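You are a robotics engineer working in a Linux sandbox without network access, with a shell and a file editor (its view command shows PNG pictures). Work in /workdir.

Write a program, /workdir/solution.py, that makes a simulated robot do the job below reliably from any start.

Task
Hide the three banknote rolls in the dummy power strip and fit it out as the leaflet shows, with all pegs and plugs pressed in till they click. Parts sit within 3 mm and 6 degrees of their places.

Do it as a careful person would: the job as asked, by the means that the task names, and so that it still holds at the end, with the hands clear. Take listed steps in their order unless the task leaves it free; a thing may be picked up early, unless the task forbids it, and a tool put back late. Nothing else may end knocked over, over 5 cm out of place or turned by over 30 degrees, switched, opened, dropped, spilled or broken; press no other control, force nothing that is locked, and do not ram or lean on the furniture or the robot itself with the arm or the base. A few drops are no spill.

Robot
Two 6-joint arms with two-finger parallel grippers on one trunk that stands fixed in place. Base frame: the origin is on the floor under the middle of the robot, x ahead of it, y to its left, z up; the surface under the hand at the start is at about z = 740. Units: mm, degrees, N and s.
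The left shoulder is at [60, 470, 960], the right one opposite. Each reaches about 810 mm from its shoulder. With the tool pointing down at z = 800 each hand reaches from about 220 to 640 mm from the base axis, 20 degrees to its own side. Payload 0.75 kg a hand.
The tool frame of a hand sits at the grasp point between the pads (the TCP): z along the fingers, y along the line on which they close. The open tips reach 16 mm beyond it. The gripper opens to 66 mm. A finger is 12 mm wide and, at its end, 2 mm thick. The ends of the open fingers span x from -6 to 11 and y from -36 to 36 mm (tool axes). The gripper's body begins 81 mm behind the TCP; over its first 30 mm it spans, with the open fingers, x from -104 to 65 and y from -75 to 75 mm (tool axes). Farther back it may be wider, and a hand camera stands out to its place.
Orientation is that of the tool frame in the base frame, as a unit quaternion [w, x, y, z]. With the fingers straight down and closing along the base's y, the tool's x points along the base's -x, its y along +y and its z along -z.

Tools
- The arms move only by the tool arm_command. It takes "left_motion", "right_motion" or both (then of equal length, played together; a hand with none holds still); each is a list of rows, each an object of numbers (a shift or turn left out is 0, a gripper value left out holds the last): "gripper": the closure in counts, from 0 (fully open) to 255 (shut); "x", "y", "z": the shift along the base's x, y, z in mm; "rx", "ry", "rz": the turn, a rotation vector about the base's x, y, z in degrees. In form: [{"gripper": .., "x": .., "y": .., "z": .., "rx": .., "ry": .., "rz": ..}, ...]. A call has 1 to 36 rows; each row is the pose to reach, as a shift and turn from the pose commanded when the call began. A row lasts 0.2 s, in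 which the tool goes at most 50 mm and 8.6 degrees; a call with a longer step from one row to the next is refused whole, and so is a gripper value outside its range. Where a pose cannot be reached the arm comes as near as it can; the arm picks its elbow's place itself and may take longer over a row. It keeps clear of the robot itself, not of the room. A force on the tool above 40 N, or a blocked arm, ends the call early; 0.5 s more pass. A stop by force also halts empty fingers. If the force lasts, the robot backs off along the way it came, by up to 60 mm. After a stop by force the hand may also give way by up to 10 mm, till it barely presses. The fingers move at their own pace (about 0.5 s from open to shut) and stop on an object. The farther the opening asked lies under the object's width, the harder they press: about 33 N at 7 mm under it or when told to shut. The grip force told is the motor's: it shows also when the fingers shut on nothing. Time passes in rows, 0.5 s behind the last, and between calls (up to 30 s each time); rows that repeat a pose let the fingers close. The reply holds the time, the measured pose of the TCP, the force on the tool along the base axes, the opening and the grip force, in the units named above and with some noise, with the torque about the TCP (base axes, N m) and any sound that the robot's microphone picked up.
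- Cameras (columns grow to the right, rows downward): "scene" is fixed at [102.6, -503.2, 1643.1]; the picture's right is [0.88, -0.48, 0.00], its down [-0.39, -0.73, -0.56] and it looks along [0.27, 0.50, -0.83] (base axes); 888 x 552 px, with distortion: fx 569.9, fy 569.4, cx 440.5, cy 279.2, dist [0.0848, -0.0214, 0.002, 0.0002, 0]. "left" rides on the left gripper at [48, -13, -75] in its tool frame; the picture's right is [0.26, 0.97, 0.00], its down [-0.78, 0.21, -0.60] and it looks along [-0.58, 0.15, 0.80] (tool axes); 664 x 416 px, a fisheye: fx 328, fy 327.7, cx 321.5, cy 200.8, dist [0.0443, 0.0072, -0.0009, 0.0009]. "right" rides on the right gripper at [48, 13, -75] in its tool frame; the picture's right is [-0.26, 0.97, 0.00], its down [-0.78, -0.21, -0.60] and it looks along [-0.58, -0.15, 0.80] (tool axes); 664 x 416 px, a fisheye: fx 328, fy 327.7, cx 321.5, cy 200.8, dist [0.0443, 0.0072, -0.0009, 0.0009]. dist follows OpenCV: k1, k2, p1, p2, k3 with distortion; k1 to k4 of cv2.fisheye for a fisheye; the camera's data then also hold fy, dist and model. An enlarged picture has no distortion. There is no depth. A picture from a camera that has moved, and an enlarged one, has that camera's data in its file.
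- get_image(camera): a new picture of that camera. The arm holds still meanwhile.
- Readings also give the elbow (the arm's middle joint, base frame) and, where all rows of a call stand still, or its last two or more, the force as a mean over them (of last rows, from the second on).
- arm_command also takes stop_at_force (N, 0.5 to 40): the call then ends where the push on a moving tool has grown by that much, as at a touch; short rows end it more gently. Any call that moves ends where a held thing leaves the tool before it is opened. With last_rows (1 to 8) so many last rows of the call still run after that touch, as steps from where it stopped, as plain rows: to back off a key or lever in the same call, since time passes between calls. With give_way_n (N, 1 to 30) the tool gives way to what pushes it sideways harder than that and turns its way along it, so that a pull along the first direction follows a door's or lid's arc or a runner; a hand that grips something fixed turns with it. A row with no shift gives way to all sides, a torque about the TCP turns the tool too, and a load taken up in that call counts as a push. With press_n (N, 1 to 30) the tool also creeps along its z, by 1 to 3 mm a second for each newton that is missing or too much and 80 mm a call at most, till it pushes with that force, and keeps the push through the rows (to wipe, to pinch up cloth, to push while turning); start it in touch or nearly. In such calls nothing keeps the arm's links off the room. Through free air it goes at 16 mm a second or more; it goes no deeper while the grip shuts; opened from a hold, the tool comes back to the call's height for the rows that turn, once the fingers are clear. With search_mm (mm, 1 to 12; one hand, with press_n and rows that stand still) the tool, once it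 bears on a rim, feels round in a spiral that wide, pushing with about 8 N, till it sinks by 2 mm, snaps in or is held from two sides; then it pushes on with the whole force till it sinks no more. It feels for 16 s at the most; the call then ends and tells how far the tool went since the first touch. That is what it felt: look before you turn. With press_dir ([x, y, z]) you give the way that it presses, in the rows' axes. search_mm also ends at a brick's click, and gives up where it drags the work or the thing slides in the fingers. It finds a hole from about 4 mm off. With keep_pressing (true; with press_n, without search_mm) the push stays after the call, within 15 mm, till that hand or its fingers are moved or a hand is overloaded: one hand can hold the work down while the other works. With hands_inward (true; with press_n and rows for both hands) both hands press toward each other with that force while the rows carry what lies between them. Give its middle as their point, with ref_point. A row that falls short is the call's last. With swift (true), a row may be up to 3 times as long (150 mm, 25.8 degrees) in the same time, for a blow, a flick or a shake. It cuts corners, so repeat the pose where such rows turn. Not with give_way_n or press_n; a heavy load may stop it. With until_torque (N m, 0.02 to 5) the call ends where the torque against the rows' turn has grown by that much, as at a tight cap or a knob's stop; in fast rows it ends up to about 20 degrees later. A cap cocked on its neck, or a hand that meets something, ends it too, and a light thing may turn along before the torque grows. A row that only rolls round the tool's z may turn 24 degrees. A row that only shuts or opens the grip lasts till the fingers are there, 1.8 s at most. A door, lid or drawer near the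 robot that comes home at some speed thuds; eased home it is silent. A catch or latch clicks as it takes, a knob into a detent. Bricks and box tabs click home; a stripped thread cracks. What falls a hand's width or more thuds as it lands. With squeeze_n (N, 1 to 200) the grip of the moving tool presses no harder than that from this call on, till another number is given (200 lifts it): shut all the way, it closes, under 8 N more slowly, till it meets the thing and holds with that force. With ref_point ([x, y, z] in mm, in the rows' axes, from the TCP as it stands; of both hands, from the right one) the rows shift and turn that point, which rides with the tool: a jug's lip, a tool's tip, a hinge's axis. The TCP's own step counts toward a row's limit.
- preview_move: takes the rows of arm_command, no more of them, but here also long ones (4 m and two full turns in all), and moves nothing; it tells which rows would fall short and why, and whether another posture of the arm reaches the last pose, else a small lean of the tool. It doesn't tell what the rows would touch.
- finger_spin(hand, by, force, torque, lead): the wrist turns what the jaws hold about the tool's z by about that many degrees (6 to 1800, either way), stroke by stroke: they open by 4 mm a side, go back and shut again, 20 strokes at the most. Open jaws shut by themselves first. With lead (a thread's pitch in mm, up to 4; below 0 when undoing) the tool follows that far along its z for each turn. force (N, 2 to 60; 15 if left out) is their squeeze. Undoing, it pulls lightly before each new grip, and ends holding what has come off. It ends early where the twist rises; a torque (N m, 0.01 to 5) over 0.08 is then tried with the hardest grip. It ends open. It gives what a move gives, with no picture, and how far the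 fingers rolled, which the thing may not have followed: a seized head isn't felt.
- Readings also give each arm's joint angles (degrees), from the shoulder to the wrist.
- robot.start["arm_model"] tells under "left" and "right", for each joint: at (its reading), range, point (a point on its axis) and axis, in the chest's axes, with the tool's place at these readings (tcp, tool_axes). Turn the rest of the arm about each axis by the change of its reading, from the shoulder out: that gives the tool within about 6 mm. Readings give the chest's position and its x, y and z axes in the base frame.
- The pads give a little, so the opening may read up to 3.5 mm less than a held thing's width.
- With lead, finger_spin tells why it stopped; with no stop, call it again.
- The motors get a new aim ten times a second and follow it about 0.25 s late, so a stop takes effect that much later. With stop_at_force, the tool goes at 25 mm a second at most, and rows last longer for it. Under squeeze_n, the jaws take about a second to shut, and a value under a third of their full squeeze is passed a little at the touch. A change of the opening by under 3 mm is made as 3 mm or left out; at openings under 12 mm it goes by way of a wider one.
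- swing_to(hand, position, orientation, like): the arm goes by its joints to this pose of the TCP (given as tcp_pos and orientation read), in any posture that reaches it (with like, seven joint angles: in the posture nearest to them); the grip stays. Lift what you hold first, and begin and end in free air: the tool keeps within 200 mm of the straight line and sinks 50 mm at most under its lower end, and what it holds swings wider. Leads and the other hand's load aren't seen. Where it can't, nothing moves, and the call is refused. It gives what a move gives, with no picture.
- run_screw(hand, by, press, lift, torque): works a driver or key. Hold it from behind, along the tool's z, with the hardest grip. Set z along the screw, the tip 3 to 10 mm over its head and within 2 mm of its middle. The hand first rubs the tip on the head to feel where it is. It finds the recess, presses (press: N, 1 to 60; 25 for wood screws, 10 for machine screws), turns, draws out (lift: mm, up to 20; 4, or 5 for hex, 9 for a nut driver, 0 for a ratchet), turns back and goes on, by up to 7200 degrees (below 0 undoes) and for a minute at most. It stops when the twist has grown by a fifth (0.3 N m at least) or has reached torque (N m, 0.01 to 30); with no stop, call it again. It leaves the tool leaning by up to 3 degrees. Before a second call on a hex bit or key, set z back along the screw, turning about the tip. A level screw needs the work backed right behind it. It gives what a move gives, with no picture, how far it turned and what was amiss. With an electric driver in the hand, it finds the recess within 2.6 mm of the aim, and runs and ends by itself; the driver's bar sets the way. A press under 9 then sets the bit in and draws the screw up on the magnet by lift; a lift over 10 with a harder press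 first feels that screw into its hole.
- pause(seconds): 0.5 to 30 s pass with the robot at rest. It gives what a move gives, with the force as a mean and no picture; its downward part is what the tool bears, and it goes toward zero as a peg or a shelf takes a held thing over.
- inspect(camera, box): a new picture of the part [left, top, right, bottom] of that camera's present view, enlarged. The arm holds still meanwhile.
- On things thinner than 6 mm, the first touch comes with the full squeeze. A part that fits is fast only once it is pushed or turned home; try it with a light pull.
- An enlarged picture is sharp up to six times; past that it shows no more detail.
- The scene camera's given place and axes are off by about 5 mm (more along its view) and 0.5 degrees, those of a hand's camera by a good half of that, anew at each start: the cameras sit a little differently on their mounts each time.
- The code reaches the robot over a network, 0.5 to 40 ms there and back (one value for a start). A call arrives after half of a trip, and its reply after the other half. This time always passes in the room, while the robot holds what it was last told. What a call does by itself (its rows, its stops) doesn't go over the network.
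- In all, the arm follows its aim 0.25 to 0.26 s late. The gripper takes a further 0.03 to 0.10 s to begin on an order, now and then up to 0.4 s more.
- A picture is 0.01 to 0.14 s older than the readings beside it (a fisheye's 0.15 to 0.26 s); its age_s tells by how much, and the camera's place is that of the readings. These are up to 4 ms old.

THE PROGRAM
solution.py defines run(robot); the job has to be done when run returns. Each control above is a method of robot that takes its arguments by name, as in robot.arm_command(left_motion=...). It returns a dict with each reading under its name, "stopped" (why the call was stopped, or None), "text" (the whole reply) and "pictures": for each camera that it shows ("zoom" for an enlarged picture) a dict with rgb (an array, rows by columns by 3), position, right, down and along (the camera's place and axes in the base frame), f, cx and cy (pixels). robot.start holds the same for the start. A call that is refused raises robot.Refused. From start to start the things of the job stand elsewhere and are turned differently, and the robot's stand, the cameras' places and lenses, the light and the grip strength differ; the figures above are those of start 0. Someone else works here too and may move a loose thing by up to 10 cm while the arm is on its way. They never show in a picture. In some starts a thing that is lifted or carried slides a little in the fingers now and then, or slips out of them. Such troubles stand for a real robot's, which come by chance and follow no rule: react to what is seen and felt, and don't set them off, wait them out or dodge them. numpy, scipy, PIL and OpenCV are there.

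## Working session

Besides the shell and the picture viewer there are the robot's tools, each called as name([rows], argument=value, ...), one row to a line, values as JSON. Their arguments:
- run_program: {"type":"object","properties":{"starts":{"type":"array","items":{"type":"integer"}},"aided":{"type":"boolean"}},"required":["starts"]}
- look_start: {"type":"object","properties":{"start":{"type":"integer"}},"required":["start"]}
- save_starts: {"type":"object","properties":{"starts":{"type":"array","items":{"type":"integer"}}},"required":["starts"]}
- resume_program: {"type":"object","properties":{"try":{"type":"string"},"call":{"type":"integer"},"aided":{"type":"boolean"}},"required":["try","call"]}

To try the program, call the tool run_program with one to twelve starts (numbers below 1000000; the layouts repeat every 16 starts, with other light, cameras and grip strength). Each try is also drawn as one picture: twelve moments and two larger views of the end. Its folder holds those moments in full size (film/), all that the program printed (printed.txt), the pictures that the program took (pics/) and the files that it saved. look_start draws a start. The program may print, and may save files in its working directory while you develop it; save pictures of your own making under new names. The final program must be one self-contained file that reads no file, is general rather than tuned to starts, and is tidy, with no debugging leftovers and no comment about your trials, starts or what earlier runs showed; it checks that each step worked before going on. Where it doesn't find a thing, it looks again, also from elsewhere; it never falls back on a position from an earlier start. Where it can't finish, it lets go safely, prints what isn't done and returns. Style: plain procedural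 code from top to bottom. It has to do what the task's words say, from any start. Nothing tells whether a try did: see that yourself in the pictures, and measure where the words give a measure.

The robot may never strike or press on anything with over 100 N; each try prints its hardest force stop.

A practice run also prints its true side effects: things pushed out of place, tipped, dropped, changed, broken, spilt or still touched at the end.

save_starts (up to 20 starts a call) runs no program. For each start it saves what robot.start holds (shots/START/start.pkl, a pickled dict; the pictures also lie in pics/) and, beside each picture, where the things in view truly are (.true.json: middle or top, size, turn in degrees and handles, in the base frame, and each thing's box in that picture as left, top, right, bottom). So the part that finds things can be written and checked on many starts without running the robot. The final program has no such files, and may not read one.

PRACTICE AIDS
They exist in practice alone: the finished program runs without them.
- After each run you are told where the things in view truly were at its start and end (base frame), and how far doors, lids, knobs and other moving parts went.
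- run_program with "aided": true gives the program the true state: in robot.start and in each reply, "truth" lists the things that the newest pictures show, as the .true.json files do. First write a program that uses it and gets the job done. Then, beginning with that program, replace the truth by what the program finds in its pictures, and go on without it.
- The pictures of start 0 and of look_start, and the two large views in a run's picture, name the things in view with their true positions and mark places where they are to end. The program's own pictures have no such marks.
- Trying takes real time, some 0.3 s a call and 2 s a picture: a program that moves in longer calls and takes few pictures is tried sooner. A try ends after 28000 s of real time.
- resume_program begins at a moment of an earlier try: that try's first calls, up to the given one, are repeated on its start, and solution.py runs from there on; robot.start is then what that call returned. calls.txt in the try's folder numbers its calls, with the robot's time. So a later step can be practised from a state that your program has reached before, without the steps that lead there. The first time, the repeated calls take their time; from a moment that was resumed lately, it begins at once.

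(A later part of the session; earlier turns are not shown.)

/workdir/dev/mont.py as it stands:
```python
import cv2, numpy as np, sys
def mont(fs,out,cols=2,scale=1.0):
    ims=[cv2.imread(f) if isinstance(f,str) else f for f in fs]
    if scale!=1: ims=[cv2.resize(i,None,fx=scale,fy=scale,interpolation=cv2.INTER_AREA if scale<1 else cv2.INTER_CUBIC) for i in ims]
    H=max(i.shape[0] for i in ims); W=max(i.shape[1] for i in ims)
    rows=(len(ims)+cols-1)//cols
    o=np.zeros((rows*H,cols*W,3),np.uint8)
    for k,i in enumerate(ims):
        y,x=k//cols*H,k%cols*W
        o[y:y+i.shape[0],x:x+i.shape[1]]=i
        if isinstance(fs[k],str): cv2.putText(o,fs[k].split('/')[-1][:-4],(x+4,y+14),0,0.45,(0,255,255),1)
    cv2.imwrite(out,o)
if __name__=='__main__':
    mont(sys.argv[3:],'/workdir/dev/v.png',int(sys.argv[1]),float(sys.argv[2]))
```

```bash
cd /workdir; cat src/j_handle.py
```

```text
# ---------------------------------------------------------------- taking a part
# Long parts are carried by both hands. Each hand keeps its own estimate (grip) of the part's pose in it.

STEADY = spread(0.1, 0.05, 0.1, 0.1, 0.2, 0.1)
SLID = spread(2.5, 0.5, 2.5, 2, 7, 2)


def drawn_back(tool, gap):
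    """The tool's pose lifted by the gap, square to the line on which the fingers close."""
    return shift(gap * unit(EZ - tool[2, 1] * tool[:3, 1])) @ tool


def opening_for(width, room):
    return np.clip(width + max(4, room + 2), 13, 66)


def approach(goals, width=None):
    """Take the hands to their goals through free air."""
    if len(goals) == 1:
        clear_for(*next(iter(goals.items())))
    follow({hand: route(hand, goal) for hand, goal in goals.items()}, width)


def watch(part, hands):
    """Sharpen the pose of a lying part with each hand's camera, and make sure that it is still there."""
    for hand in hands:
        view = look(hand, part)
        observe(part, view)
        _, seen, quality = rating(part, part['pose'], view, screens_for(part))
        snapshot('watch', view, hand=hand, name=part['name'])
        say('   there', part['name'], seen, quality)
        if seen > 0.25 and quality < 0.4:
            lose(part)
            raise Setback('it is not where it was')


def take(part, plan):
    """Go down round the part, shut the fingers on it and lift it."""
    grasps, opening = plan['grasps'], opening_for(plan['width'], plan['room'])
    spots = dict.fromkeys(grasps, PINCH)
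    clear = 9 + apply(part['pose'], part['points'])[:, 2].max() - min(apply(part['pose'] @ grasp, PINCH)[2] for grasp in grasps.values())

    def goals(gap):
        return {hand: drawn_back(part['pose'] @ grasp, gap) for hand, grasp in grasps.items()}

    approach(goals(clear + 25), opening)
    watch(part, grasps)
    straight(goals(clear))
    settle(goals(clear), spots, 0.8, 3)
    watch(part, grasps)
    settle(goals(clear), spots, 0.6, 3)
    straight(goals(3), pace=0.4)
    miss = settle(goals(0), spots, 0.6)
    say('   miss', miss, [step_between(tool_pose(h), g) for h, g in goals(0).items()])
    if miss > 2:
        raise Setback('the fingers did not get round it')
    grips = {hand: inverse(tool_pose(hand)) @ part['pose'] for hand in grasps}
    set_width(grasps, 0, squeeze_n=12 if part['name'].startswith('roll') else 200)
    say('   widths', [ARM[hand]['width'] for hand in grasps], plan['width'])
    if plan['width'] > 7 and any(abs(ARM[hand]['width'] + 1 - plan['width']) > 4 + 0.05 * plan['width'] for hand in grasps):
        set_width(grasps, opening)
        raise Setback('the fingers did not shut on it as planned')
    for hand, grasp in grasps.items():
        error = step_between(frame(), shift(-PINCH) @ grips[hand] @ grasp @ shift(PINCH))
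        ARM[hand].update({'load': part, 'grip': motion(PINCH, error * (1, 0, 1, 0.5, 1, 0.3)) @ inverse(grasp),
                          'grip doubt': spread(0.8, 0.4, 0.8, 2, 2.5, 2) * (1 + 10 * plan['skew'])})
    part.update(seated=False, pressed=0)
    straight({hand: shift(0, 0, max(25, part['depth'] + 10)) @ tool_pose(hand) for hand in grasps}, pace=0.5)
    look_at_load(part)


def fit_grip(view, grip, doubt):
    """Fit the held part, from this grip and doubt (in tool axes). Returns its merit, quality, grip and doubt."""
    part, tool = ARM[view['camera']]['load'], tool_pose(view['camera'])
    axes, pivot, screens = np.kron(np.eye(2), tool[:3, :3]), apply(tool, PINCH), screens_for(part)
    covariance = axes @ doubt @ axes.T
    step, information, _, _ = fit([view], [(part['shape'], tool @ grip)], screens, pivot, covariance)
    pose = motion(pivot, step) @ tool @ grip
    worth, _, quality = rating(part, pose, view, screens)
    return worth, quality, inverse(tool) @ pose, axes.T @ narrowed(covariance, tempered(information, 0.2, 0.3)) @ axes


def slid_grips(view):
    """The grips to which the held part has most likely slid between the pads."""
    arm, tool = ARM[view['camera']], tool_pose(view['camera'])
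    part, pinch = arm['load'], apply(tool, PINCH)
    screens, view = screens_before(view, pinch, part['radius'] + 30, screens_for(part)), dict(view, screens=[])
    grips = [motion(PINCH, np.r_[x, 0, z, 0, angle, 0]) @ arm['grip']
             for x, z, angle in grid(range(-20, 21, 5), range(-5, 21, 5), range(-30, 31, 15) if part['sites'] else [0])]
    merits = [merit(*agreement(view, [(part['shape'], tool @ grip)], screens, 2 * pixels_per_mm(view, pinch)))[0] for grip in grips]
    return [grips[k] for k in np.argsort(merits)[-5:]]


def look_at_load(part, under=None):
    """Look with each hand that holds the part, for its pose in the hand and for the part under its seat.

    Returns how far (mm) its pose in the hands has changed.
    """
    changes = []
    for hand in holders(part):
        arm, before = ARM[hand], tool_pose(hand)
        say('   width', arm['width'])
        if arm['width'] < -1:
            raise Setback('it slipped out of the fingers')
        view = look(hand, under)
        best = steady = fit_grip(view, arm['grip'], arm['grip doubt'] + STEADY)
        if steady[1] < 0.8:
            slid = max((fit_grip(view, grip, SLID) for grip in [arm['grip']] + slid_grips(view)), key=lambda found: found[0])
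            best = slid if slid[0] > steady[0] and slid[1] > steady[1] + 0.08 else steady
        changes.append(length(apply(best[2], part['points']) - apply(arm['grip'], part['points'])).max())
        say('   grip', hand, steady[1], best[1], step_between(shift(-PINCH) @ arm['grip'], shift(-PINCH) @ best[2]), 'innov', step_between(before, tool_pose(hand)))
        arm['grip'], arm['grip doubt'] = best[2:]
        place_view(hand, view)
        if under is not None:
            observe(under, view)
        snapshot('load', view, hand=hand, name=part['name'])
    return max(changes)


def relax(hands):
    """Take back what the aims lead by beyond the joints' friction, so that the hands stop pushing."""
    aims = {hand: ARM[hand]['aim'] - lead(hand) + 0.8 * idle_lead(hand) for hand in hands}
    command({hand: [forward(hand, aim) for aim in np.linspace(ARM[hand]['aim'], aims[hand], 4)[[1, 2, 3, 3]]] for hand in hands})


def let_go(part, room):
    """Open the hands that hold the part and draw them back."""
    hands = holders(part)
    part['pose'] = part['last'] = tool_pose(hands[0]) @ ARM[hands[0]]['grip']
    part['doubt'] = spread(1.5, 3)
    relax(hands)
    for hand in hands:
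        ARM[hand]['load'] = None
    set_width(hands, opening_for(ARM[hands[0]]['width'] + 1, room))
    straight({hand: drawn_back(tool_pose(hand), 35) for hand in hands}, pace=0.4)


# ---------------------------------------------------------------- putting it in its place
# The hands steer the lowest point of the part, as that is what has to find its way in.


def place_goals(part, place, gap, aside=(0, 0)):
    pose = shift(aside, gap) @ (seat_pose(part) if place['seat'] else place['pose']) @ place['twin']
    return {hand: pose @ inverse(ARM[hand]['grip']) for hand in holders(part)}


def lead_spots(part, place):
    """For each hand, the point that it steers, in the tool's frame."""
    spots = {}
    for hand in holders(part):
        grip = ARM[hand]['grip']
        if not part['sites']:
            point = apply(inverse(grip), PINCH) * EY
        elif place['seat'] and part['under']:
            point = part['points'][:, 2].min() * EZ
        else:
            point = part['middle']
        spots[hand] = apply(grip, point)
    return spots


def height_over(part, place):
    say('     over', misses(place_goals(part, place, 0), lead_spots(part, place)))
    return misses(place_goals(part, place, 0), lead_spots(part, place))[:, 2].max()


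def check_load(part, place):
    if look_at_load(part, PARTS.get(part['under']) if place['seat'] else None) > 5:
        raise Setback('it slid in the fingers')


def hover(part, place, depth):
    """Carry the held part to just above its place."""
    goals = place_goals(part, place, depth + 30)
    if len(goals) == 1:
        approach(goals)
    else:
        rise = max(0, 80 - part['pose'][2, 3])
        straight({hand: shift(0, 0, rise) @ tool_pose(hand) for hand in goals}, pace=0.6)
        straight(place_goals(part, place, 80 - seat_pose(part)[2, 3]), pace=0.6)
    check_load(part, place)
    straight(place_goals(part, place, depth + 12), pace=0.5)
    settle(place_goals(part, place, depth + 12), lead_spots(part, place), 0.6, 3)
    check_load(part, place)
    settle(place_goals(part, place, depth + 4), lead_spots(part, place), 0.5, 3)


def enter(part, place):
    """Feel the part into the mouth of its seat, looking again and trying a little aside when it lands on the rim."""
    depth = part['depth']
    for attempt in range(9):
        if attempt % 3 < 2:
            check_load(part, place)
        aside = RANDOM.normal(size=2) * 0.15 * min(attempt, 4)
        miss = settle(place_goals(part, place, depth + 1.2, aside), lead_spots(part, place), 0.25, 6)
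        say('   settle', attempt, miss, aside)
        for gap in depth - np.array([0.5, 2.5, 4.5, 5.5]):
            nudge(place_goals(part, place, gap, aside), lead_spots(part, place), False)
            if height_over(part, place) < depth - 2.8:
                return
    raise Setback('it does not go into its seat')


def sink(part, place):
    """Lower the part until it is down, or as far as the fingers have room."""
    floor = place['lift']
    for gap in np.r_[np.arange(height_over(part, place) - 6, floor, -6), floor - 1, floor - 1]:
        nudge(place_goals(part, place, gap), lead_spots(part, place), False)
        height_over(part, place)


GIVE = 1 / np.array([40, 230, 170, 42, 26, 10]) / 1000
TORQUE_DOUBTS = np.array([0.3, 5, 2, 0.3, 0.25, 0.1])


def tip_slopes(hand, tip):
    """The motion (mm) of a point of the tool per radian of each joint."""
    q = ARM[hand]['joints']
    return np.degrees(jacobian(hand, q, apply(forward(hand, q), tip))[:3])


def felt(hand, tip):
    """The force with which the tip pushes, reckoned mainly from the joints that have little friction."""
    torques = ARM[hand]['wrench'] @ (jacobian(hand, ARM[hand]['joints']) * np.repeat([np.degrees(1), 1], 3)[:, None])
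    return -np.linalg.lstsq(tip_slopes(hand, tip).T / TORQUE_DOUBTS[:, None], torques / TORQUE_DOUBTS, rcond=None)[0]


def push(hand, tip):
    """Push straight down with the tip, harder and harder, until something clicks. Returns whether it did."""
    clicks = ROBOT['clicks']
    for force in (6, 10, 14, 18, 22, 26, 29, 32, 35, 38, 42):
        slopes = tip_slopes(hand, tip)
        more = np.clip(-force * EZ - felt(hand, tip), (-5, -5, -8), (5, 5, 0)) * (0.7, 0.7, 1)
        step, aim = (slopes * GIVE) @ slopes.T @ more, forward(hand, ARM[hand]['aim'])
        stopped = command({hand: [shift(step * share) @ aim for share in (0.5, 1, 1, 1, 1)]})
        say('   push', force, stopped and stopped[:60], 'step', step, 'read', ARM[hand]['wrench'] * [1, 1, 1, .001, .001, .001], 'felt', felt(hand, tip), apply(tool_pose(hand), tip), ROBOT['clicks'] - clicks)
        if PUSH_LOOK and force in (14, 26, 35):
            view = hand_view(hand); piv = apply(tool_pose(hand), tip)
            say('      seen', -fit([view], screens_for()[:1] + [body(p) for p in placed_parts() if p['seated']], [], piv, spread(6, 2))[0])
        if stopped or ROBOT['clicks'] > clicks:
            break
    for side in HANDS:
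        add_doubt(side, PLACE, 1, 0.1)
    return ROBOT['clicks'] > clicks


PUSH_LOOK = False


def stand_in_seat(part, height):
    """Take the part to stand in its seat at about this height."""
    part['pose'] = part['last'] = shift(0, 0, max(0, height)) @ seat_pose(part)
    part['doubt'] = spread(0.6, 0.6, 2.5, 1, 1, 1) if part['clicks'] else spread(1.5, 3 if part['sites'] else 0.7)


def put(part, due):
    """Put the held part in its seat if it is due and the grip allows that, else down on the way.

    Returns whether it went to its seat.
    """
    place, clicks = choose_place(part, due), ROBOT['clicks']
    say('   place', place['seat'], place['room'], place['lift'], place['cost'])
    hover(part, place, part['depth'] if place['seat'] else 0)
    if place['seat'] and not part['name'].startswith('roll'):
        enter(part, place)
    else:
        check_load(part, place)
        settle(place_goals(part, place, max(place['lift'], part['depth'] * place['seat']) + 1.5), lead_spots(part, place), 0.5, 4)
    sink(part, place)
    height = height_over(part, place)
    let_go(part, place['room'])
    if place['seat']:
        part['pressed'] = 2 * (ROBOT['clicks'] > clicks)
        stand_in_seat(part, height * part['clicks'])
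    return place['seat']


def press_home(part):
    """Press on the part's top with the fingertips. Returns the hand that did it."""
    top, maps = part['points'][:, 2].max() * EZ, room_maps(part)
    width = 14.0 if part['under'].endswith('socket') else 0.0
    tilts, yaws = grid(range(-55, 56, 5), range(0, 360, 15)).T
    tips = np.c_[PINCH[0] - np.clip(tilts, -5, 5), 0 * tilts, 16 + 0 * tilts]
    tools = np.array([turn(EZ, yaw) @ turn(EY, tilt) @ DOWNWARD @ shift(-tip) for tilt, yaw, tip in zip(tilts, yaws, tips)])
    costs = np.array([tool_costs(hand, shift(apply(seat_pose(part), top)) @ tools, np.array(width), maps)[0] for hand in HANDS])
    k, best = np.unravel_index(np.argmin(costs + np.abs(tilts) / 40), costs.shape)
    if costs[k, best] == np.inf:
        raise Setback('no hand can press on it')
    hand, spots = HANDS[k], {HANDS[k]: tips[best]}
    say('   thumb', hand, tilts[best], yaws[best], costs[k, best])

    def goals(gap):
        return {hand: shift(apply(part['pose'], top) + gap * EZ) @ tools[best]}

    approach(goals(30), 45)
    watch(part, [hand])
    say('   stands', off_seat(part))
    straight(goals(10), width=width, pace=0.5)
    for gap in (5, 2):
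        settle(goals(gap), spots, 0.7, 3)
    nudge(goals(-1), spots, False)
    say('   touch', misses(goals(0), spots))
    clicked = push(hand, spots[hand])
    say('   after', misses(goals(0), spots))
    part['pressed'] += 1 + clicked
    stand_in_seat(part, 0 if clicked else 3)
    relax([hand])
    straight({hand: shift(0, 0, 35) @ tool_pose(hand)}, pace=0.5)
    set_width([hand], 50)
    return hand
```

resume_program(try="015_start1", call=540, aided=true)

```text
start 1: the program ran to its end; ended at 1446 s after 323 calls; force stops 1, the hardest at 40 N; side effects: none; picture: runs/019_start1/film.png
truly, at the start (base frame, mm): blue banknote roll middle [568.0, 295.0, 759.0], turned 0.0 degrees; blue banknote roll middle [508.0, 295.0, 759.0], turned 0.0 degrees; blue banknote roll middle [448.0, 295.0, 759.0], turned 0.0 degrees; socket deck middle [435.0, 50.0, 756.0], turned -90.0 degrees; switch insert middle [379.0, 258.0, 762.0], turned -140.0 degrees; red socket insert middle [430.0, 447.0, 760.0], turned 122.0 degrees; yellow socket insert middle [526.0, 404.0, 760.0], turned 122.0 degrees; green socket insert middle [324.0, 381.0, 760.0], turned -32.0 degrees; blue socket insert middle [395.0, 375.0, 760.0], turned 81.0 degrees; face frame middle [343.0, 50.0, 754.0], turned -90.0 degrees; locking peg middle [345.0, -233.0, 757.0], turned 116.0 degrees; locking peg middle [412.0, -331.0, 757.0], turned -136.0 degrees; phone charger middle [664.0, -281.0, 753.0], turned -97.0 degrees; mains adaptor middle [506.0, -205.0, 764.0], turned -35.0 degrees; night light middle [589.0, -151.0, 768.0], turned -11.0 degrees; mosquito repeller middle [491.0, -341.0, 768.0], turned -82.0 degrees
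truly, at the end (base frame, mm): socket deck middle [528.0, 50.0, 782.0], turned -90.0 degrees; switch insert middle [528.0, 158.0, 797.0], turned 90.0 degrees; red socket insert middle [528.0, 105.0, 795.0], turned -90.0 degrees; yellow socket insert middle [528.0, 51.0, 795.0], turned -90.0 degrees; green socket insert middle [528.0, -4.0, 795.0], turned 90.0 degrees; blue socket insert middle [528.0, -58.0, 795.0], turned 90.0 degrees; face frame middle [528.0, 51.0, 796.0], turned -90.0 degrees; locking peg middle [346.0, -232.0, 757.0], turned 115.0 degrees; locking peg middle [370.0, 329.0, 755.0], turned 0.0 degrees; phone charger middle [528.0, 105.0, 819.0], turned 90.0 degrees; mains adaptor middle [528.0, 52.0, 823.0], turned 90.0 degrees; night light middle [589.0, -151.0, 768.0], turned -11.0 degrees; mosquito repeller middle [491.0, -341.0, 768.0], turned -38.0 degrees; usb lamp middle [358.0, -315.0, 778.0], turned -90.0 degrees; dummy power strip middle [527.0, 50.0, 763.0], turned -90.0 degrees; brown parts board middle [453.0, 50.0, 761.0], turned -90.0 degrees
left peg: it slid in the fingers
left peg: it slid in the fingers
adaptor: there is no way to take it
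```

```bash
cd /workdir; grep -v "  over" runs/019_start1/log.txt | cut -c1-260 | head -220
```

```text
restored 540 0.2 0.0
=== #541 left peg clock 849.4 cpu 0.54
left peg 0 849.4
   off seat [-108.23 -537.15  -44.91   66.79   60.64    3.52] 0
   plan 3.51 8 6 [('right', ([-0.,  0., -1.]))] [-108.23 -389.05    8.79]
   there left peg 0.91 0.89
   there left peg 0.93 1.0
   miss 0.26 [([-0.32, -0.04,  0.03,  0.31, -0.35,  0.28])]
   widths [0.0] 6
   width 0.0
   grip right -0.08 0.48 [ 8.79  3.27 24.46 -6.11 20.28  1.61] innov [-0.26 -0.32  0.22 -0.01  0.05 -0.02]
   place False 8 0.0 3.36
   width 0.0
   grip right -0.71 -0.71 [ 0.06  0.   -0.09 -0.01 -0.19  0.01] innov [-0.56  0.68 -0.76 -0.09  0.05 -0.06]
   width 0.0
   grip right -0.69 -0.69 [ 0.01 -0.   -0.02  0.01  0.04  0.01] innov [-0.17 -0.21 -0.06 -0.01  0.05 -0.01]
   width 0.0
   grip right -0.68 -0.33 [26.29  0.   14.16 -0.   15.    0.  ] innov [-0.03  0.08 -0.06 -0.02  0.02  0.01]
   SETBACK it slid in the fingers
left peg 1 971.4
   off seat [-107.96 -533.68  -44.31   51.01   59.33   -1.18] 0
   plan 3.62 8 6 [('right', ([ 0.09, -0.08, -0.99]))] [-107.96 -385.58    9.39]
   there left peg 0.98 0.91
   there left peg 0.97 0.99
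   miss 0.39 [([-0.31,  0.21,  0.44,  0.2 , -0.28,  0.13])]
   widths [4.3] 6
   width 4.3
   grip right 0.71 1.05 [-3.09 -0.06  1.67 -0.04 10.83 -0.33] innov [-0.17 -0.26  0.19  0.01  0.02  0.01]
   place False 8 0.0 3.38
   width 4.3
   grip right 1.02 1.02 [-0.27  0.03  0.14  0.02 -0.15 -0.01] innov [-0.69 -0.18 -0.63  0.04  0.08 -0.02]
   width 4.3
   grip right 1.02 1.02 [-0.14  0.02  0.12 -0.01 -0.24 -0.03] innov [-0.15  0.03  0.18 -0.05 -0.04 -0.  ]
   width 4.3
   grip right 1.02 1.02 [-0.08  0.03  0.04 -0.02 -0.22 -0.04] innov [-0.03 -0.04 -0.05 -0.01  0.03 -0.02]
left peg 2 1079.8
   off seat [-169.5  -270.52  -44.36  -78.22    0.58   -0.71] 0
   plan 1.6 8 18 [('left', ([-0.01, -0.55, -0.84]))] [-169.5  -122.42    9.34]
   there left peg 0.88 0.79
   there left peg 0.84 0.88
   miss 0.56 [([-0.23, -0.27,  1.18, -0.35, -0.27,  0.38])]
   widths [16.5] 18
   width 16.5
   grip left 0.9 0.9 [-0.56 -0.08 -0.07  0.01 -0.17  0.07] innov [-0.14 -0.79 -0.09 -0.21 -0.07  0.09]
   place True 8 0.72 0.71
   width 16.5
   grip left 0.61 0.85 [-1.49  0.29  3.74 -0.35 -9.4  -0.28] innov [-0.81 -0.21  0.35 -0.16  0.04 -0.2 ]
   SETBACK it slid in the fingers
RESULT left peg False
=== #669 charger clock 1117.7 cpu 40.59
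charger 0 1117.7
   off seat [ 147.04 -386.33  -53.66   -6.03  -89.46   -5.88] 0
   plan 3.33 8 36 [('right', ([ 0.33, -0.05, -0.94]))] [ 147.04 -332.33    5.14]
   there charger 0.94 0.94
   there charger 0.95 0.87
   miss 1.6 [([-1.58, -0.62, -0.24,  0.55, -0.32, -0.09])]
   widths [35.1] 36
   width 35.1
   grip right 0.95 0.95 [-0.14 -0.01  0.78 -0.21  1.12  0.38] innov [0. 0. 0. 0. 0. 0.]
   place False 8 0.0 2.99
   width 35.1
   grip right 0.8 0.8 [-0.01  0.07 -0.05  0.09 -0.07 -0.02] innov [ 0.28 -0.53 -0.39 -0.01  0.26  0.24]
   width 35.1
   grip right 0.83 0.83 [-0.02  0.06 -0.24 -0.07 -0.13 -0.02] innov [-0.05 -0.15  0.05  0.07  0.11 -0.  ]
   width 35.1
   grip right 0.78 0.78 [ 0.02  0.04 -0.12 -0.06  0.01 -0.01] innov [ 0.09  0.05  0.07  0.04 -0.05  0.  ]
charger 1 1179.8
      #708 arm_command None ['heard: thud']
   off seat [-121.09 -103.7   -46.14    0.69  -89.79    0.26] 0
   plan 1.26 8 36 [('left', ([ 0.7 ,  0.01, -0.71]))] [-121.09  -49.7    12.66]
   there charger 0.69 0.89
   there charger 0.87 0.67
   miss 0.41 [([-0.18,  0.47, -0.3 , -0.54, -0.15,  0.05])]
   widths [35.1] 36
   width 35.1
   grip left 0.7 0.7 [ 0.38 -0.46 -0.06  1.    0.05  0.1 ] innov [ 0.35  0.35  0.32  0.02 -0.27 -0.04]
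   place True 8 0.0 0.59
   width 35.1
   grip left 1.0 1.0 [-0.09 -0.04 -0.01  0.24 -0.15  0.06] innov [-1.46 -0.07 -0.63  0.18 -0.48 -0.18]
   width 35.1
   grip left 0.98 0.98 [ 0.01 -0.05 -0.05  0.11 -0.05  0.03] innov [-0.33  0.08 -0.3   0.09 -0.1  -0.05]
   width 35.1
   grip left 0.98 0.98 [-0.05 -0.02  0.02  0.04 -0.01  0.03] innov [-0.04 -0.08 -0.07 -0.05 -0.12 -0.03]
   settle 0 0.1 [-0.  0.]
   thumb left -10.0 315.0 0.06
   there charger 0.9 0.99
   stands [ 0.49 -0.14  7.59 -0.67 -0.59  0.08]
   touch [[ 0.55 -0.32 -0.21]]
   push 6 None step [-6.43  0.16 -5.96] read [ 18.86 -12.66  12.49   0.28   0.32  -0.06] felt [-16.03  10.51 -12.58] [ -0.63  54.63 106.2 ] 0
   push 10 None step [  5.04 -10.92   5.29] read [-20.86  17.13  -0.43  -0.19  -0.25  -0.05] felt [ 18.02 -14.76   0.62] [  0.15  46.41 106.7 ] 0
   push 14 None step [-11.25  15.94 -23.11] read [ 17.81 -13.9   17.97   0.31   0.25  -0.04] felt [-15.25  11.86 -17.88] [ -4.44  51.31 104.09] 0
      seen [-0.11 -0.34  0.46  0.14 -0.25  0.07]
   push 18 None step [  5.22 -10.53   5.48] read [-14.47  12.74   8.93  -0.14  -0.28  -0.01] felt [ 11.86 -10.66  -8.59] [ -1.21  47.93 103.34] 0
      #764 arm_command None ['heard: snap']
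   push 22 None step [-12.05  16.41 -23.79] read [ 21.72 -17.91  23.74   0.42   0.17  -0.08] felt [-18.91  15.63 -23.18] [ -5.49  50.3  100.68] 1
   after [[-5.55 -4.17 -7.71]]
   there charger 0.89 0.97
   off seat [ 0.12  0.25  1.03 -0.88 -0.25  0.  ] 2
RESULT charger True
=== #769 adaptor clock 1285.5 cpu 49.09
adaptor 0 1285.5
   off seat [ -13.37 -243.27  -43.02   42.6   -82.59   42.73] 0
   plan 4.35 4 42 [('right', ([-0.1 , -0.14, -0.98]))] [ -13.37 -243.27   15.78]
   there adaptor 0.98 0.93
   there adaptor 0.98 0.95
   miss 0.92 [([ 0.84,  0.17,  0.16,  0.22, -0.2 ,  0.24])]
   widths [41.3] 42
   width 41.3
   grip right 1.0 1.0 [-0.56  0.21  0.16  0.36 -0.54 -0.4 ] innov [-0.15 -0.22  0.02 -0.02 -0.01 -0.  ]
   place False 8 0.0 3.83
   width 41.0
   grip right 0.92 0.92 [-0.06 -0.05  0.23 -0.12 -0.34 -0.24] innov [-1.    0.71  1.    0.23  0.02  0.04]
   width 41.0
   grip right 0.95 0.95 [-0.03 -0.03  0.14 -0.2  -0.16 -0.06] innov [-0.09  0.16 -0.03  0.03  0.04 -0.03]
   width 41.0
   grip right 0.95 0.95 [-0.03 -0.    0.1  -0.16 -0.06 -0.01] innov [-0.11  0.13  0.26  0.01  0.   -0.01]
adaptor 1 1340.8
   off seat [-150.68 -120.6   -43.02  -24.09  -87.79  -24.05] 0
   plan 2.21 8 42 [('left', ([ 0.55, -0.33, -0.76]))] [-150.68 -120.6    15.78]
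   there adaptor 0.85 0.97
   there adaptor 0.96 1.03
   miss 0.35 [([-0.05,  0.27, -0.83, -0.42, -0.72,  0.08])]
   widths [41.0] 42
   width 41.0
   grip left 0.94 0.94 [-0.05  0.33 -0.23 -0.36 -0.3  -0.07] innov [ 0.17 -0.09 -0.22 -0.    0.02 -0.11]
   place True 2 0.0 1.41
   width 41.0
   grip left 0.99 0.99 [ 0.1  -0.1   0.02  0.24  0.15  0.07] innov [-0.47 -0.15 -0.06  0.28  0.25 -0.01]
   width 41.0
   grip left 0.98 0.98 [ 0.02 -0.11 -0.01  0.14  0.03  0.07] innov [0.32 0.07 0.02 0.11 0.3  0.05]
   width 41.0
   grip left 0.99 0.99 [ 0.   -0.06 -0.02  0.12 -0.01  0.05] innov [ 0.14  0.01 -0.09  0.05  0.24  0.03]
   settle 0 0.7 [0. 0.]
   thumb left -20.0 315.0 0.1
   there adaptor 0.91 0.99
   stands [ 0.43 -1.04  7.2   0.76 -0.33  0.28]
   touch [[ 0.13 -0.62  1.15]]
   push 6 None step [ -8.69  11.02 -14.57] read [ 16.46 -14.32  12.96   0.31   0.2   -0.04] felt [-13.84  11.97 -12.83] [ -3.07   2.81 110.97] 0
   push 10 None step [ 5.89 -8.42  7.05] read [-17.39  16.63   2.7   -0.27  -0.18  -0.01] felt [ 14.7  -14.14  -2.81] [ -0.27   0.62 111.94] 0
   push 14 None step [-13.93  15.85 -28.41] read [ 16.59 -14.33  20.1    0.26   0.24  -0.04] felt [-13.8   11.87 -20.3 ] [ -6.39   5.27 109.73] 0
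      seen [ 0.18 -0.43  0.46 -0.18 -0.22  0.07]
   push 18 None step [ 5.94 -8.27  7.52] read [-11.87  11.86  12.81  -0.23  -0.26  -0.02] felt [  9.3   -9.51 -12.52] [ -3.53   3.81 109.74] 0
      #854 arm_command stopped in row 4 (left hand): the force on the tool passed its limit at 40 N (the readings are from after the stop); the commanded pose is now the measured one []
   push 22 stopped in row 4 (left hand): the force on the tool passed i step [-14.67  16.25 -29.24] read [ 21.06 -18.53  27.61  -0.12  -0.28  -0.01] felt [-20.37  17.87 -27.38] [ -7.59   5.84 110.6 ] 0
   after [[-7.75  7.32 -3.38]]
   there adaptor 0.62 0.97
   off seat [ 0.68  1.49  1.01 -2.36  0.88  0.68] 1
adaptor 2 1434.9
   off seat [ -2.23 -33.26  -2.   -68.64 -69.42 -68.93] 1
   SETBACK there is no way to take it
RESULT adaptor False
=== #863 end clock 1445.9 cpu 56.17
```

View /workdir/runs/019_start1/film.png

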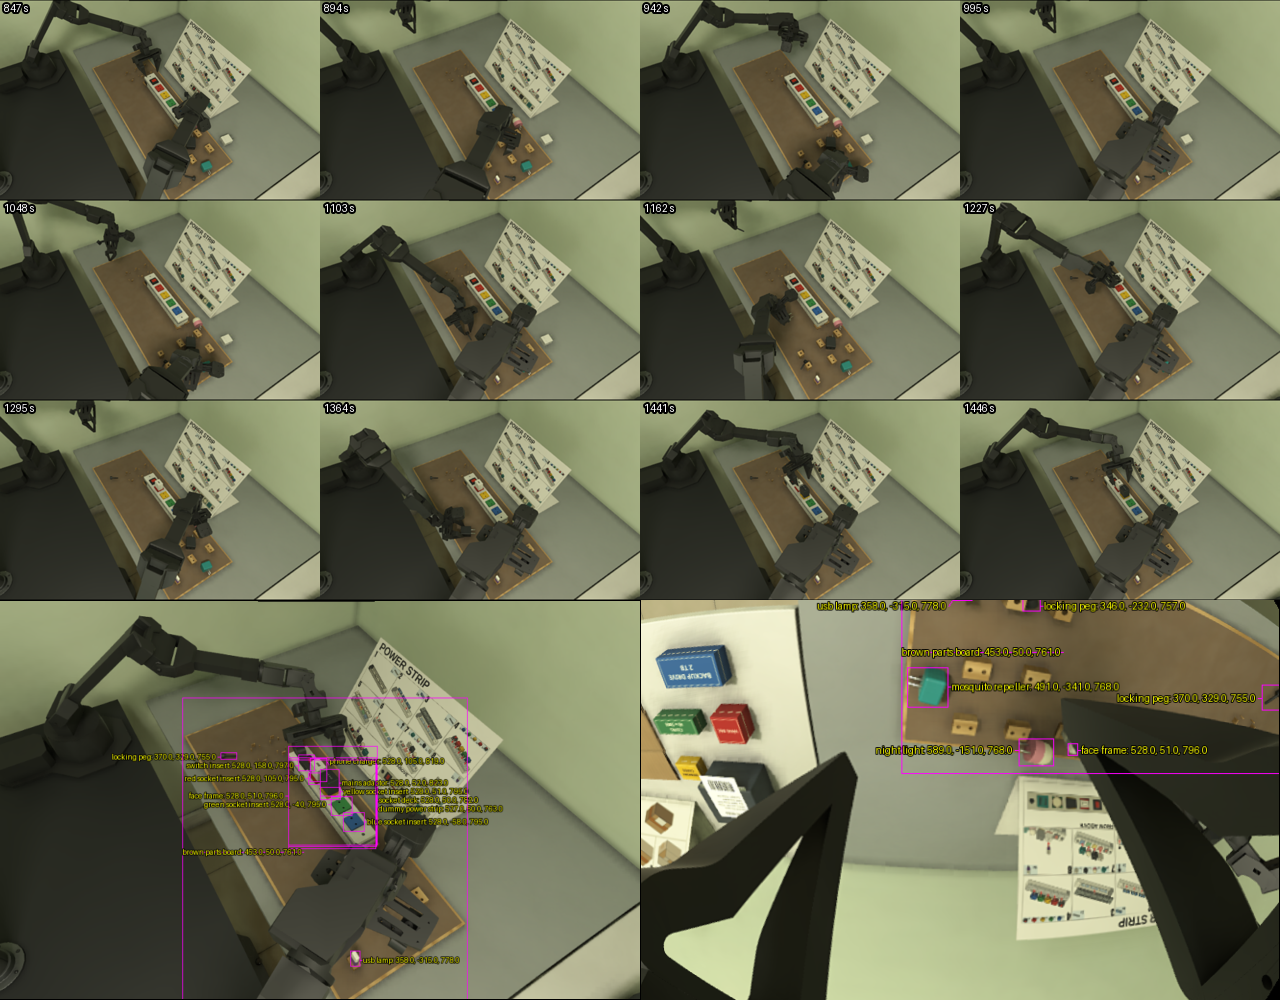

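```bash
cd /workdir; cat dev/sh.py dev/lib.py; ls runs/019_start1/pics | head -30; grep -n "get_image" runs/019_start1/calls.txt | sed -n '1,400p' | awk -F: '$1>540' | head -12
```

```text
from lib import *
# sh.py run name [tags] [indices] [scale]
R=[r for r in trace(sys.argv[1]) if r['view'] is not None and sys.argv[2] in r.get('name',r['tag'])]
print([(i,r['call'],r['tag'],r['view']['camera'][0]) for i,r in enumerate(R)])
idx=eval(sys.argv[3]); sc=float(sys.argv[4]) if len(sys.argv)>4 else 1; box=eval(sys.argv[5]) if len(sys.argv)>5 else None
ims=[overlay(R[i],sc,box) for i in idx]
mont(ims,'v.png',max(1,1340//ims[0].shape[1]),1)
import pickle,sys,glob,json,time,os
sys.path.insert(0,'/workdir/dev')
for _f in sorted(glob.glob('/workdir/src/[a-y]_*.py')):
    exec(compile(open(_f).read(),_f,'exec'))
np.set_printoptions(suppress=True,precision=2,linewidth=200)
def load(run):
    return pickle.load(open(f'/workdir/runs/{run}/log.pkl','rb'))
def draw(view,bodies,others=[],scale=1,box=None,gamma=1):
    im=(255*(view['rgb'][...,::-1]/255)**gamma).astype(np.uint8); o=np.zeros(2)
    if box is not None:
        box=[max(0,int(b)) for b in box]; im=im[box[1]:box[3],box[0]:box[2]]; o=np.array(box[:2])
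    im=cv2.resize(im,None,fx=scale,fy=scale,interpolation=cv2.INTER_CUBIC)
    if bodies:
      e=visible_edges(view,bodies,others)
      for u,ol in zip((project(view,e[:,:3])-o+.5)*scale-.5,e[:,7]):
        cv2.circle(im,(int(u[0]*16),int(u[1]*16)),14,(255,0,255) if ol else (0,255,255),-1,cv2.LINE_AA,4)
    return im
def crop(view,bodies,point,mm,size=360,others=[],gamma=1):
    u=project(view,np.array(point,float)); r=max(8,int(mm*pixels_per_mm(view,np.array(point,float)))); H,W=view['rgb'].shape[:2]
    u=np.clip(u,0,[W-1,H-1])
    return draw(view,bodies,others,size/(2*r),[u[0]-r,u[1]-r,u[0]+r,u[1]+r],gamma)
def shot(s):
    S=pickle.load(open(f'/workdir/shots/{s}/start.pkl','rb')); T=json.load(open(glob.glob(f'/workdir/shots/{s}/pics/*scene.true.json')[0]))['things']
    return S,T
from mont import mont
def trace(run):
    out=[]
    with open(glob.glob(f'/workdir/runs/{run}/trace.pkl')[0],'rb') as f:
        while True:
            try: out.append(pickle.load(f))
            except EOFError: return out
def unpack(r):
    for h in HANDS: ARM[h]=dict(r['arms'][h],load=None)
    ROBOT.update(r['robot']); ROBOT.pop('heights',None)
    v=dict(r['view']); v['rgb']=cv2.imdecode(v.pop('png'),1).astype(np.float32); v['screens']=robot_bodies(r.get('hand') or 'scene')
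    return v
def full(r):
    """Restore the whole state of a snapshot and return its view."""
    if not PARTS: PARTS.update(new_parts())
    for n,p in r['parts'].items(): PARTS[n].update(p)
    for h in HANDS: ARM[h]=dict(r['arms'][h],load=PARTS.get(r['arms'][h]['load']))
    ROBOT.update(r['robot']); ROBOT.pop('heights',None)
    if r['view'] is None: return None
    v=dict(r['view']); v['rgb']=cv2.imdecode(v.pop('png'),1).astype(np.float32); v['screens']=robot_bodies(v['camera'])
    return v
def overlay(r,scale=1,box=None,gamma=.75):
    v=full(r); im=draw(v,screens_for(),[],scale,box,gamma)
    cv2.putText(im,'#%d %s %s %s'%(r['call'],r['tag'],r.get('name',''),v['camera']),(4,14),0,.5,(0,255,0),1); return im
593_left.json
593_left.png
595_left.json
595_left.png
598_right.json
598_right.png
601_left.json
601_left.png
605_right.json
605_right.png
607_left.json
607_left.png
609_right.json
609_right.png
611_right.json
611_right.png
613_left.json
613_left.png
615_right.json
615_right.png
617_left.json
617_left.png
619_right.json
619_right.png
621_right.json
621_right.png
623_right.json
623_right.png
635_right.json
635_right.png
544:544 859.8 s get_image
546:546 864.2 s get_image
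549:549 875.4 s get_image
552:552 885.9 s get_image
555:555 893.7 s get_image
557:557 898.4 s get_image
559:559 902.4 s get_image
561:561 908.4 s get_image
563:563 912.6 s get_image
565:565 916.0 s get_image
567:567 922.0 s get_image
569:569 929.3 s get_image
```

```bash
cd /workdir/dev; export OMP_NUM_THREADS=1 OPENBLAS_NUM_THREADS=1; python sh.py 019_start1 peg "[1,2,7,8,14,15]" 1
```

```text
[(0, 571, 'watch', 'r'), (1, 573, 'watch', 'r'), (2, 584, 'load', 'r'), (3, 587, 'load', 'r'), (4, 591, 'load', 'r'), (5, 595, 'load', 'r'), (6, 619, 'watch', 'r'), (7, 624, 'watch', 'r'), (8, 631, 'load', 'r'), (9, 633, 'load', 'r'), (10, 638, 'load', 'r'), (11, 640, 'load', 'r'), (12, 653, 'watch', 'l'), (13, 658, 'watch', 'l'), (14, 666, 'load', 'l'), (15, 668, 'load', 'l')]
```

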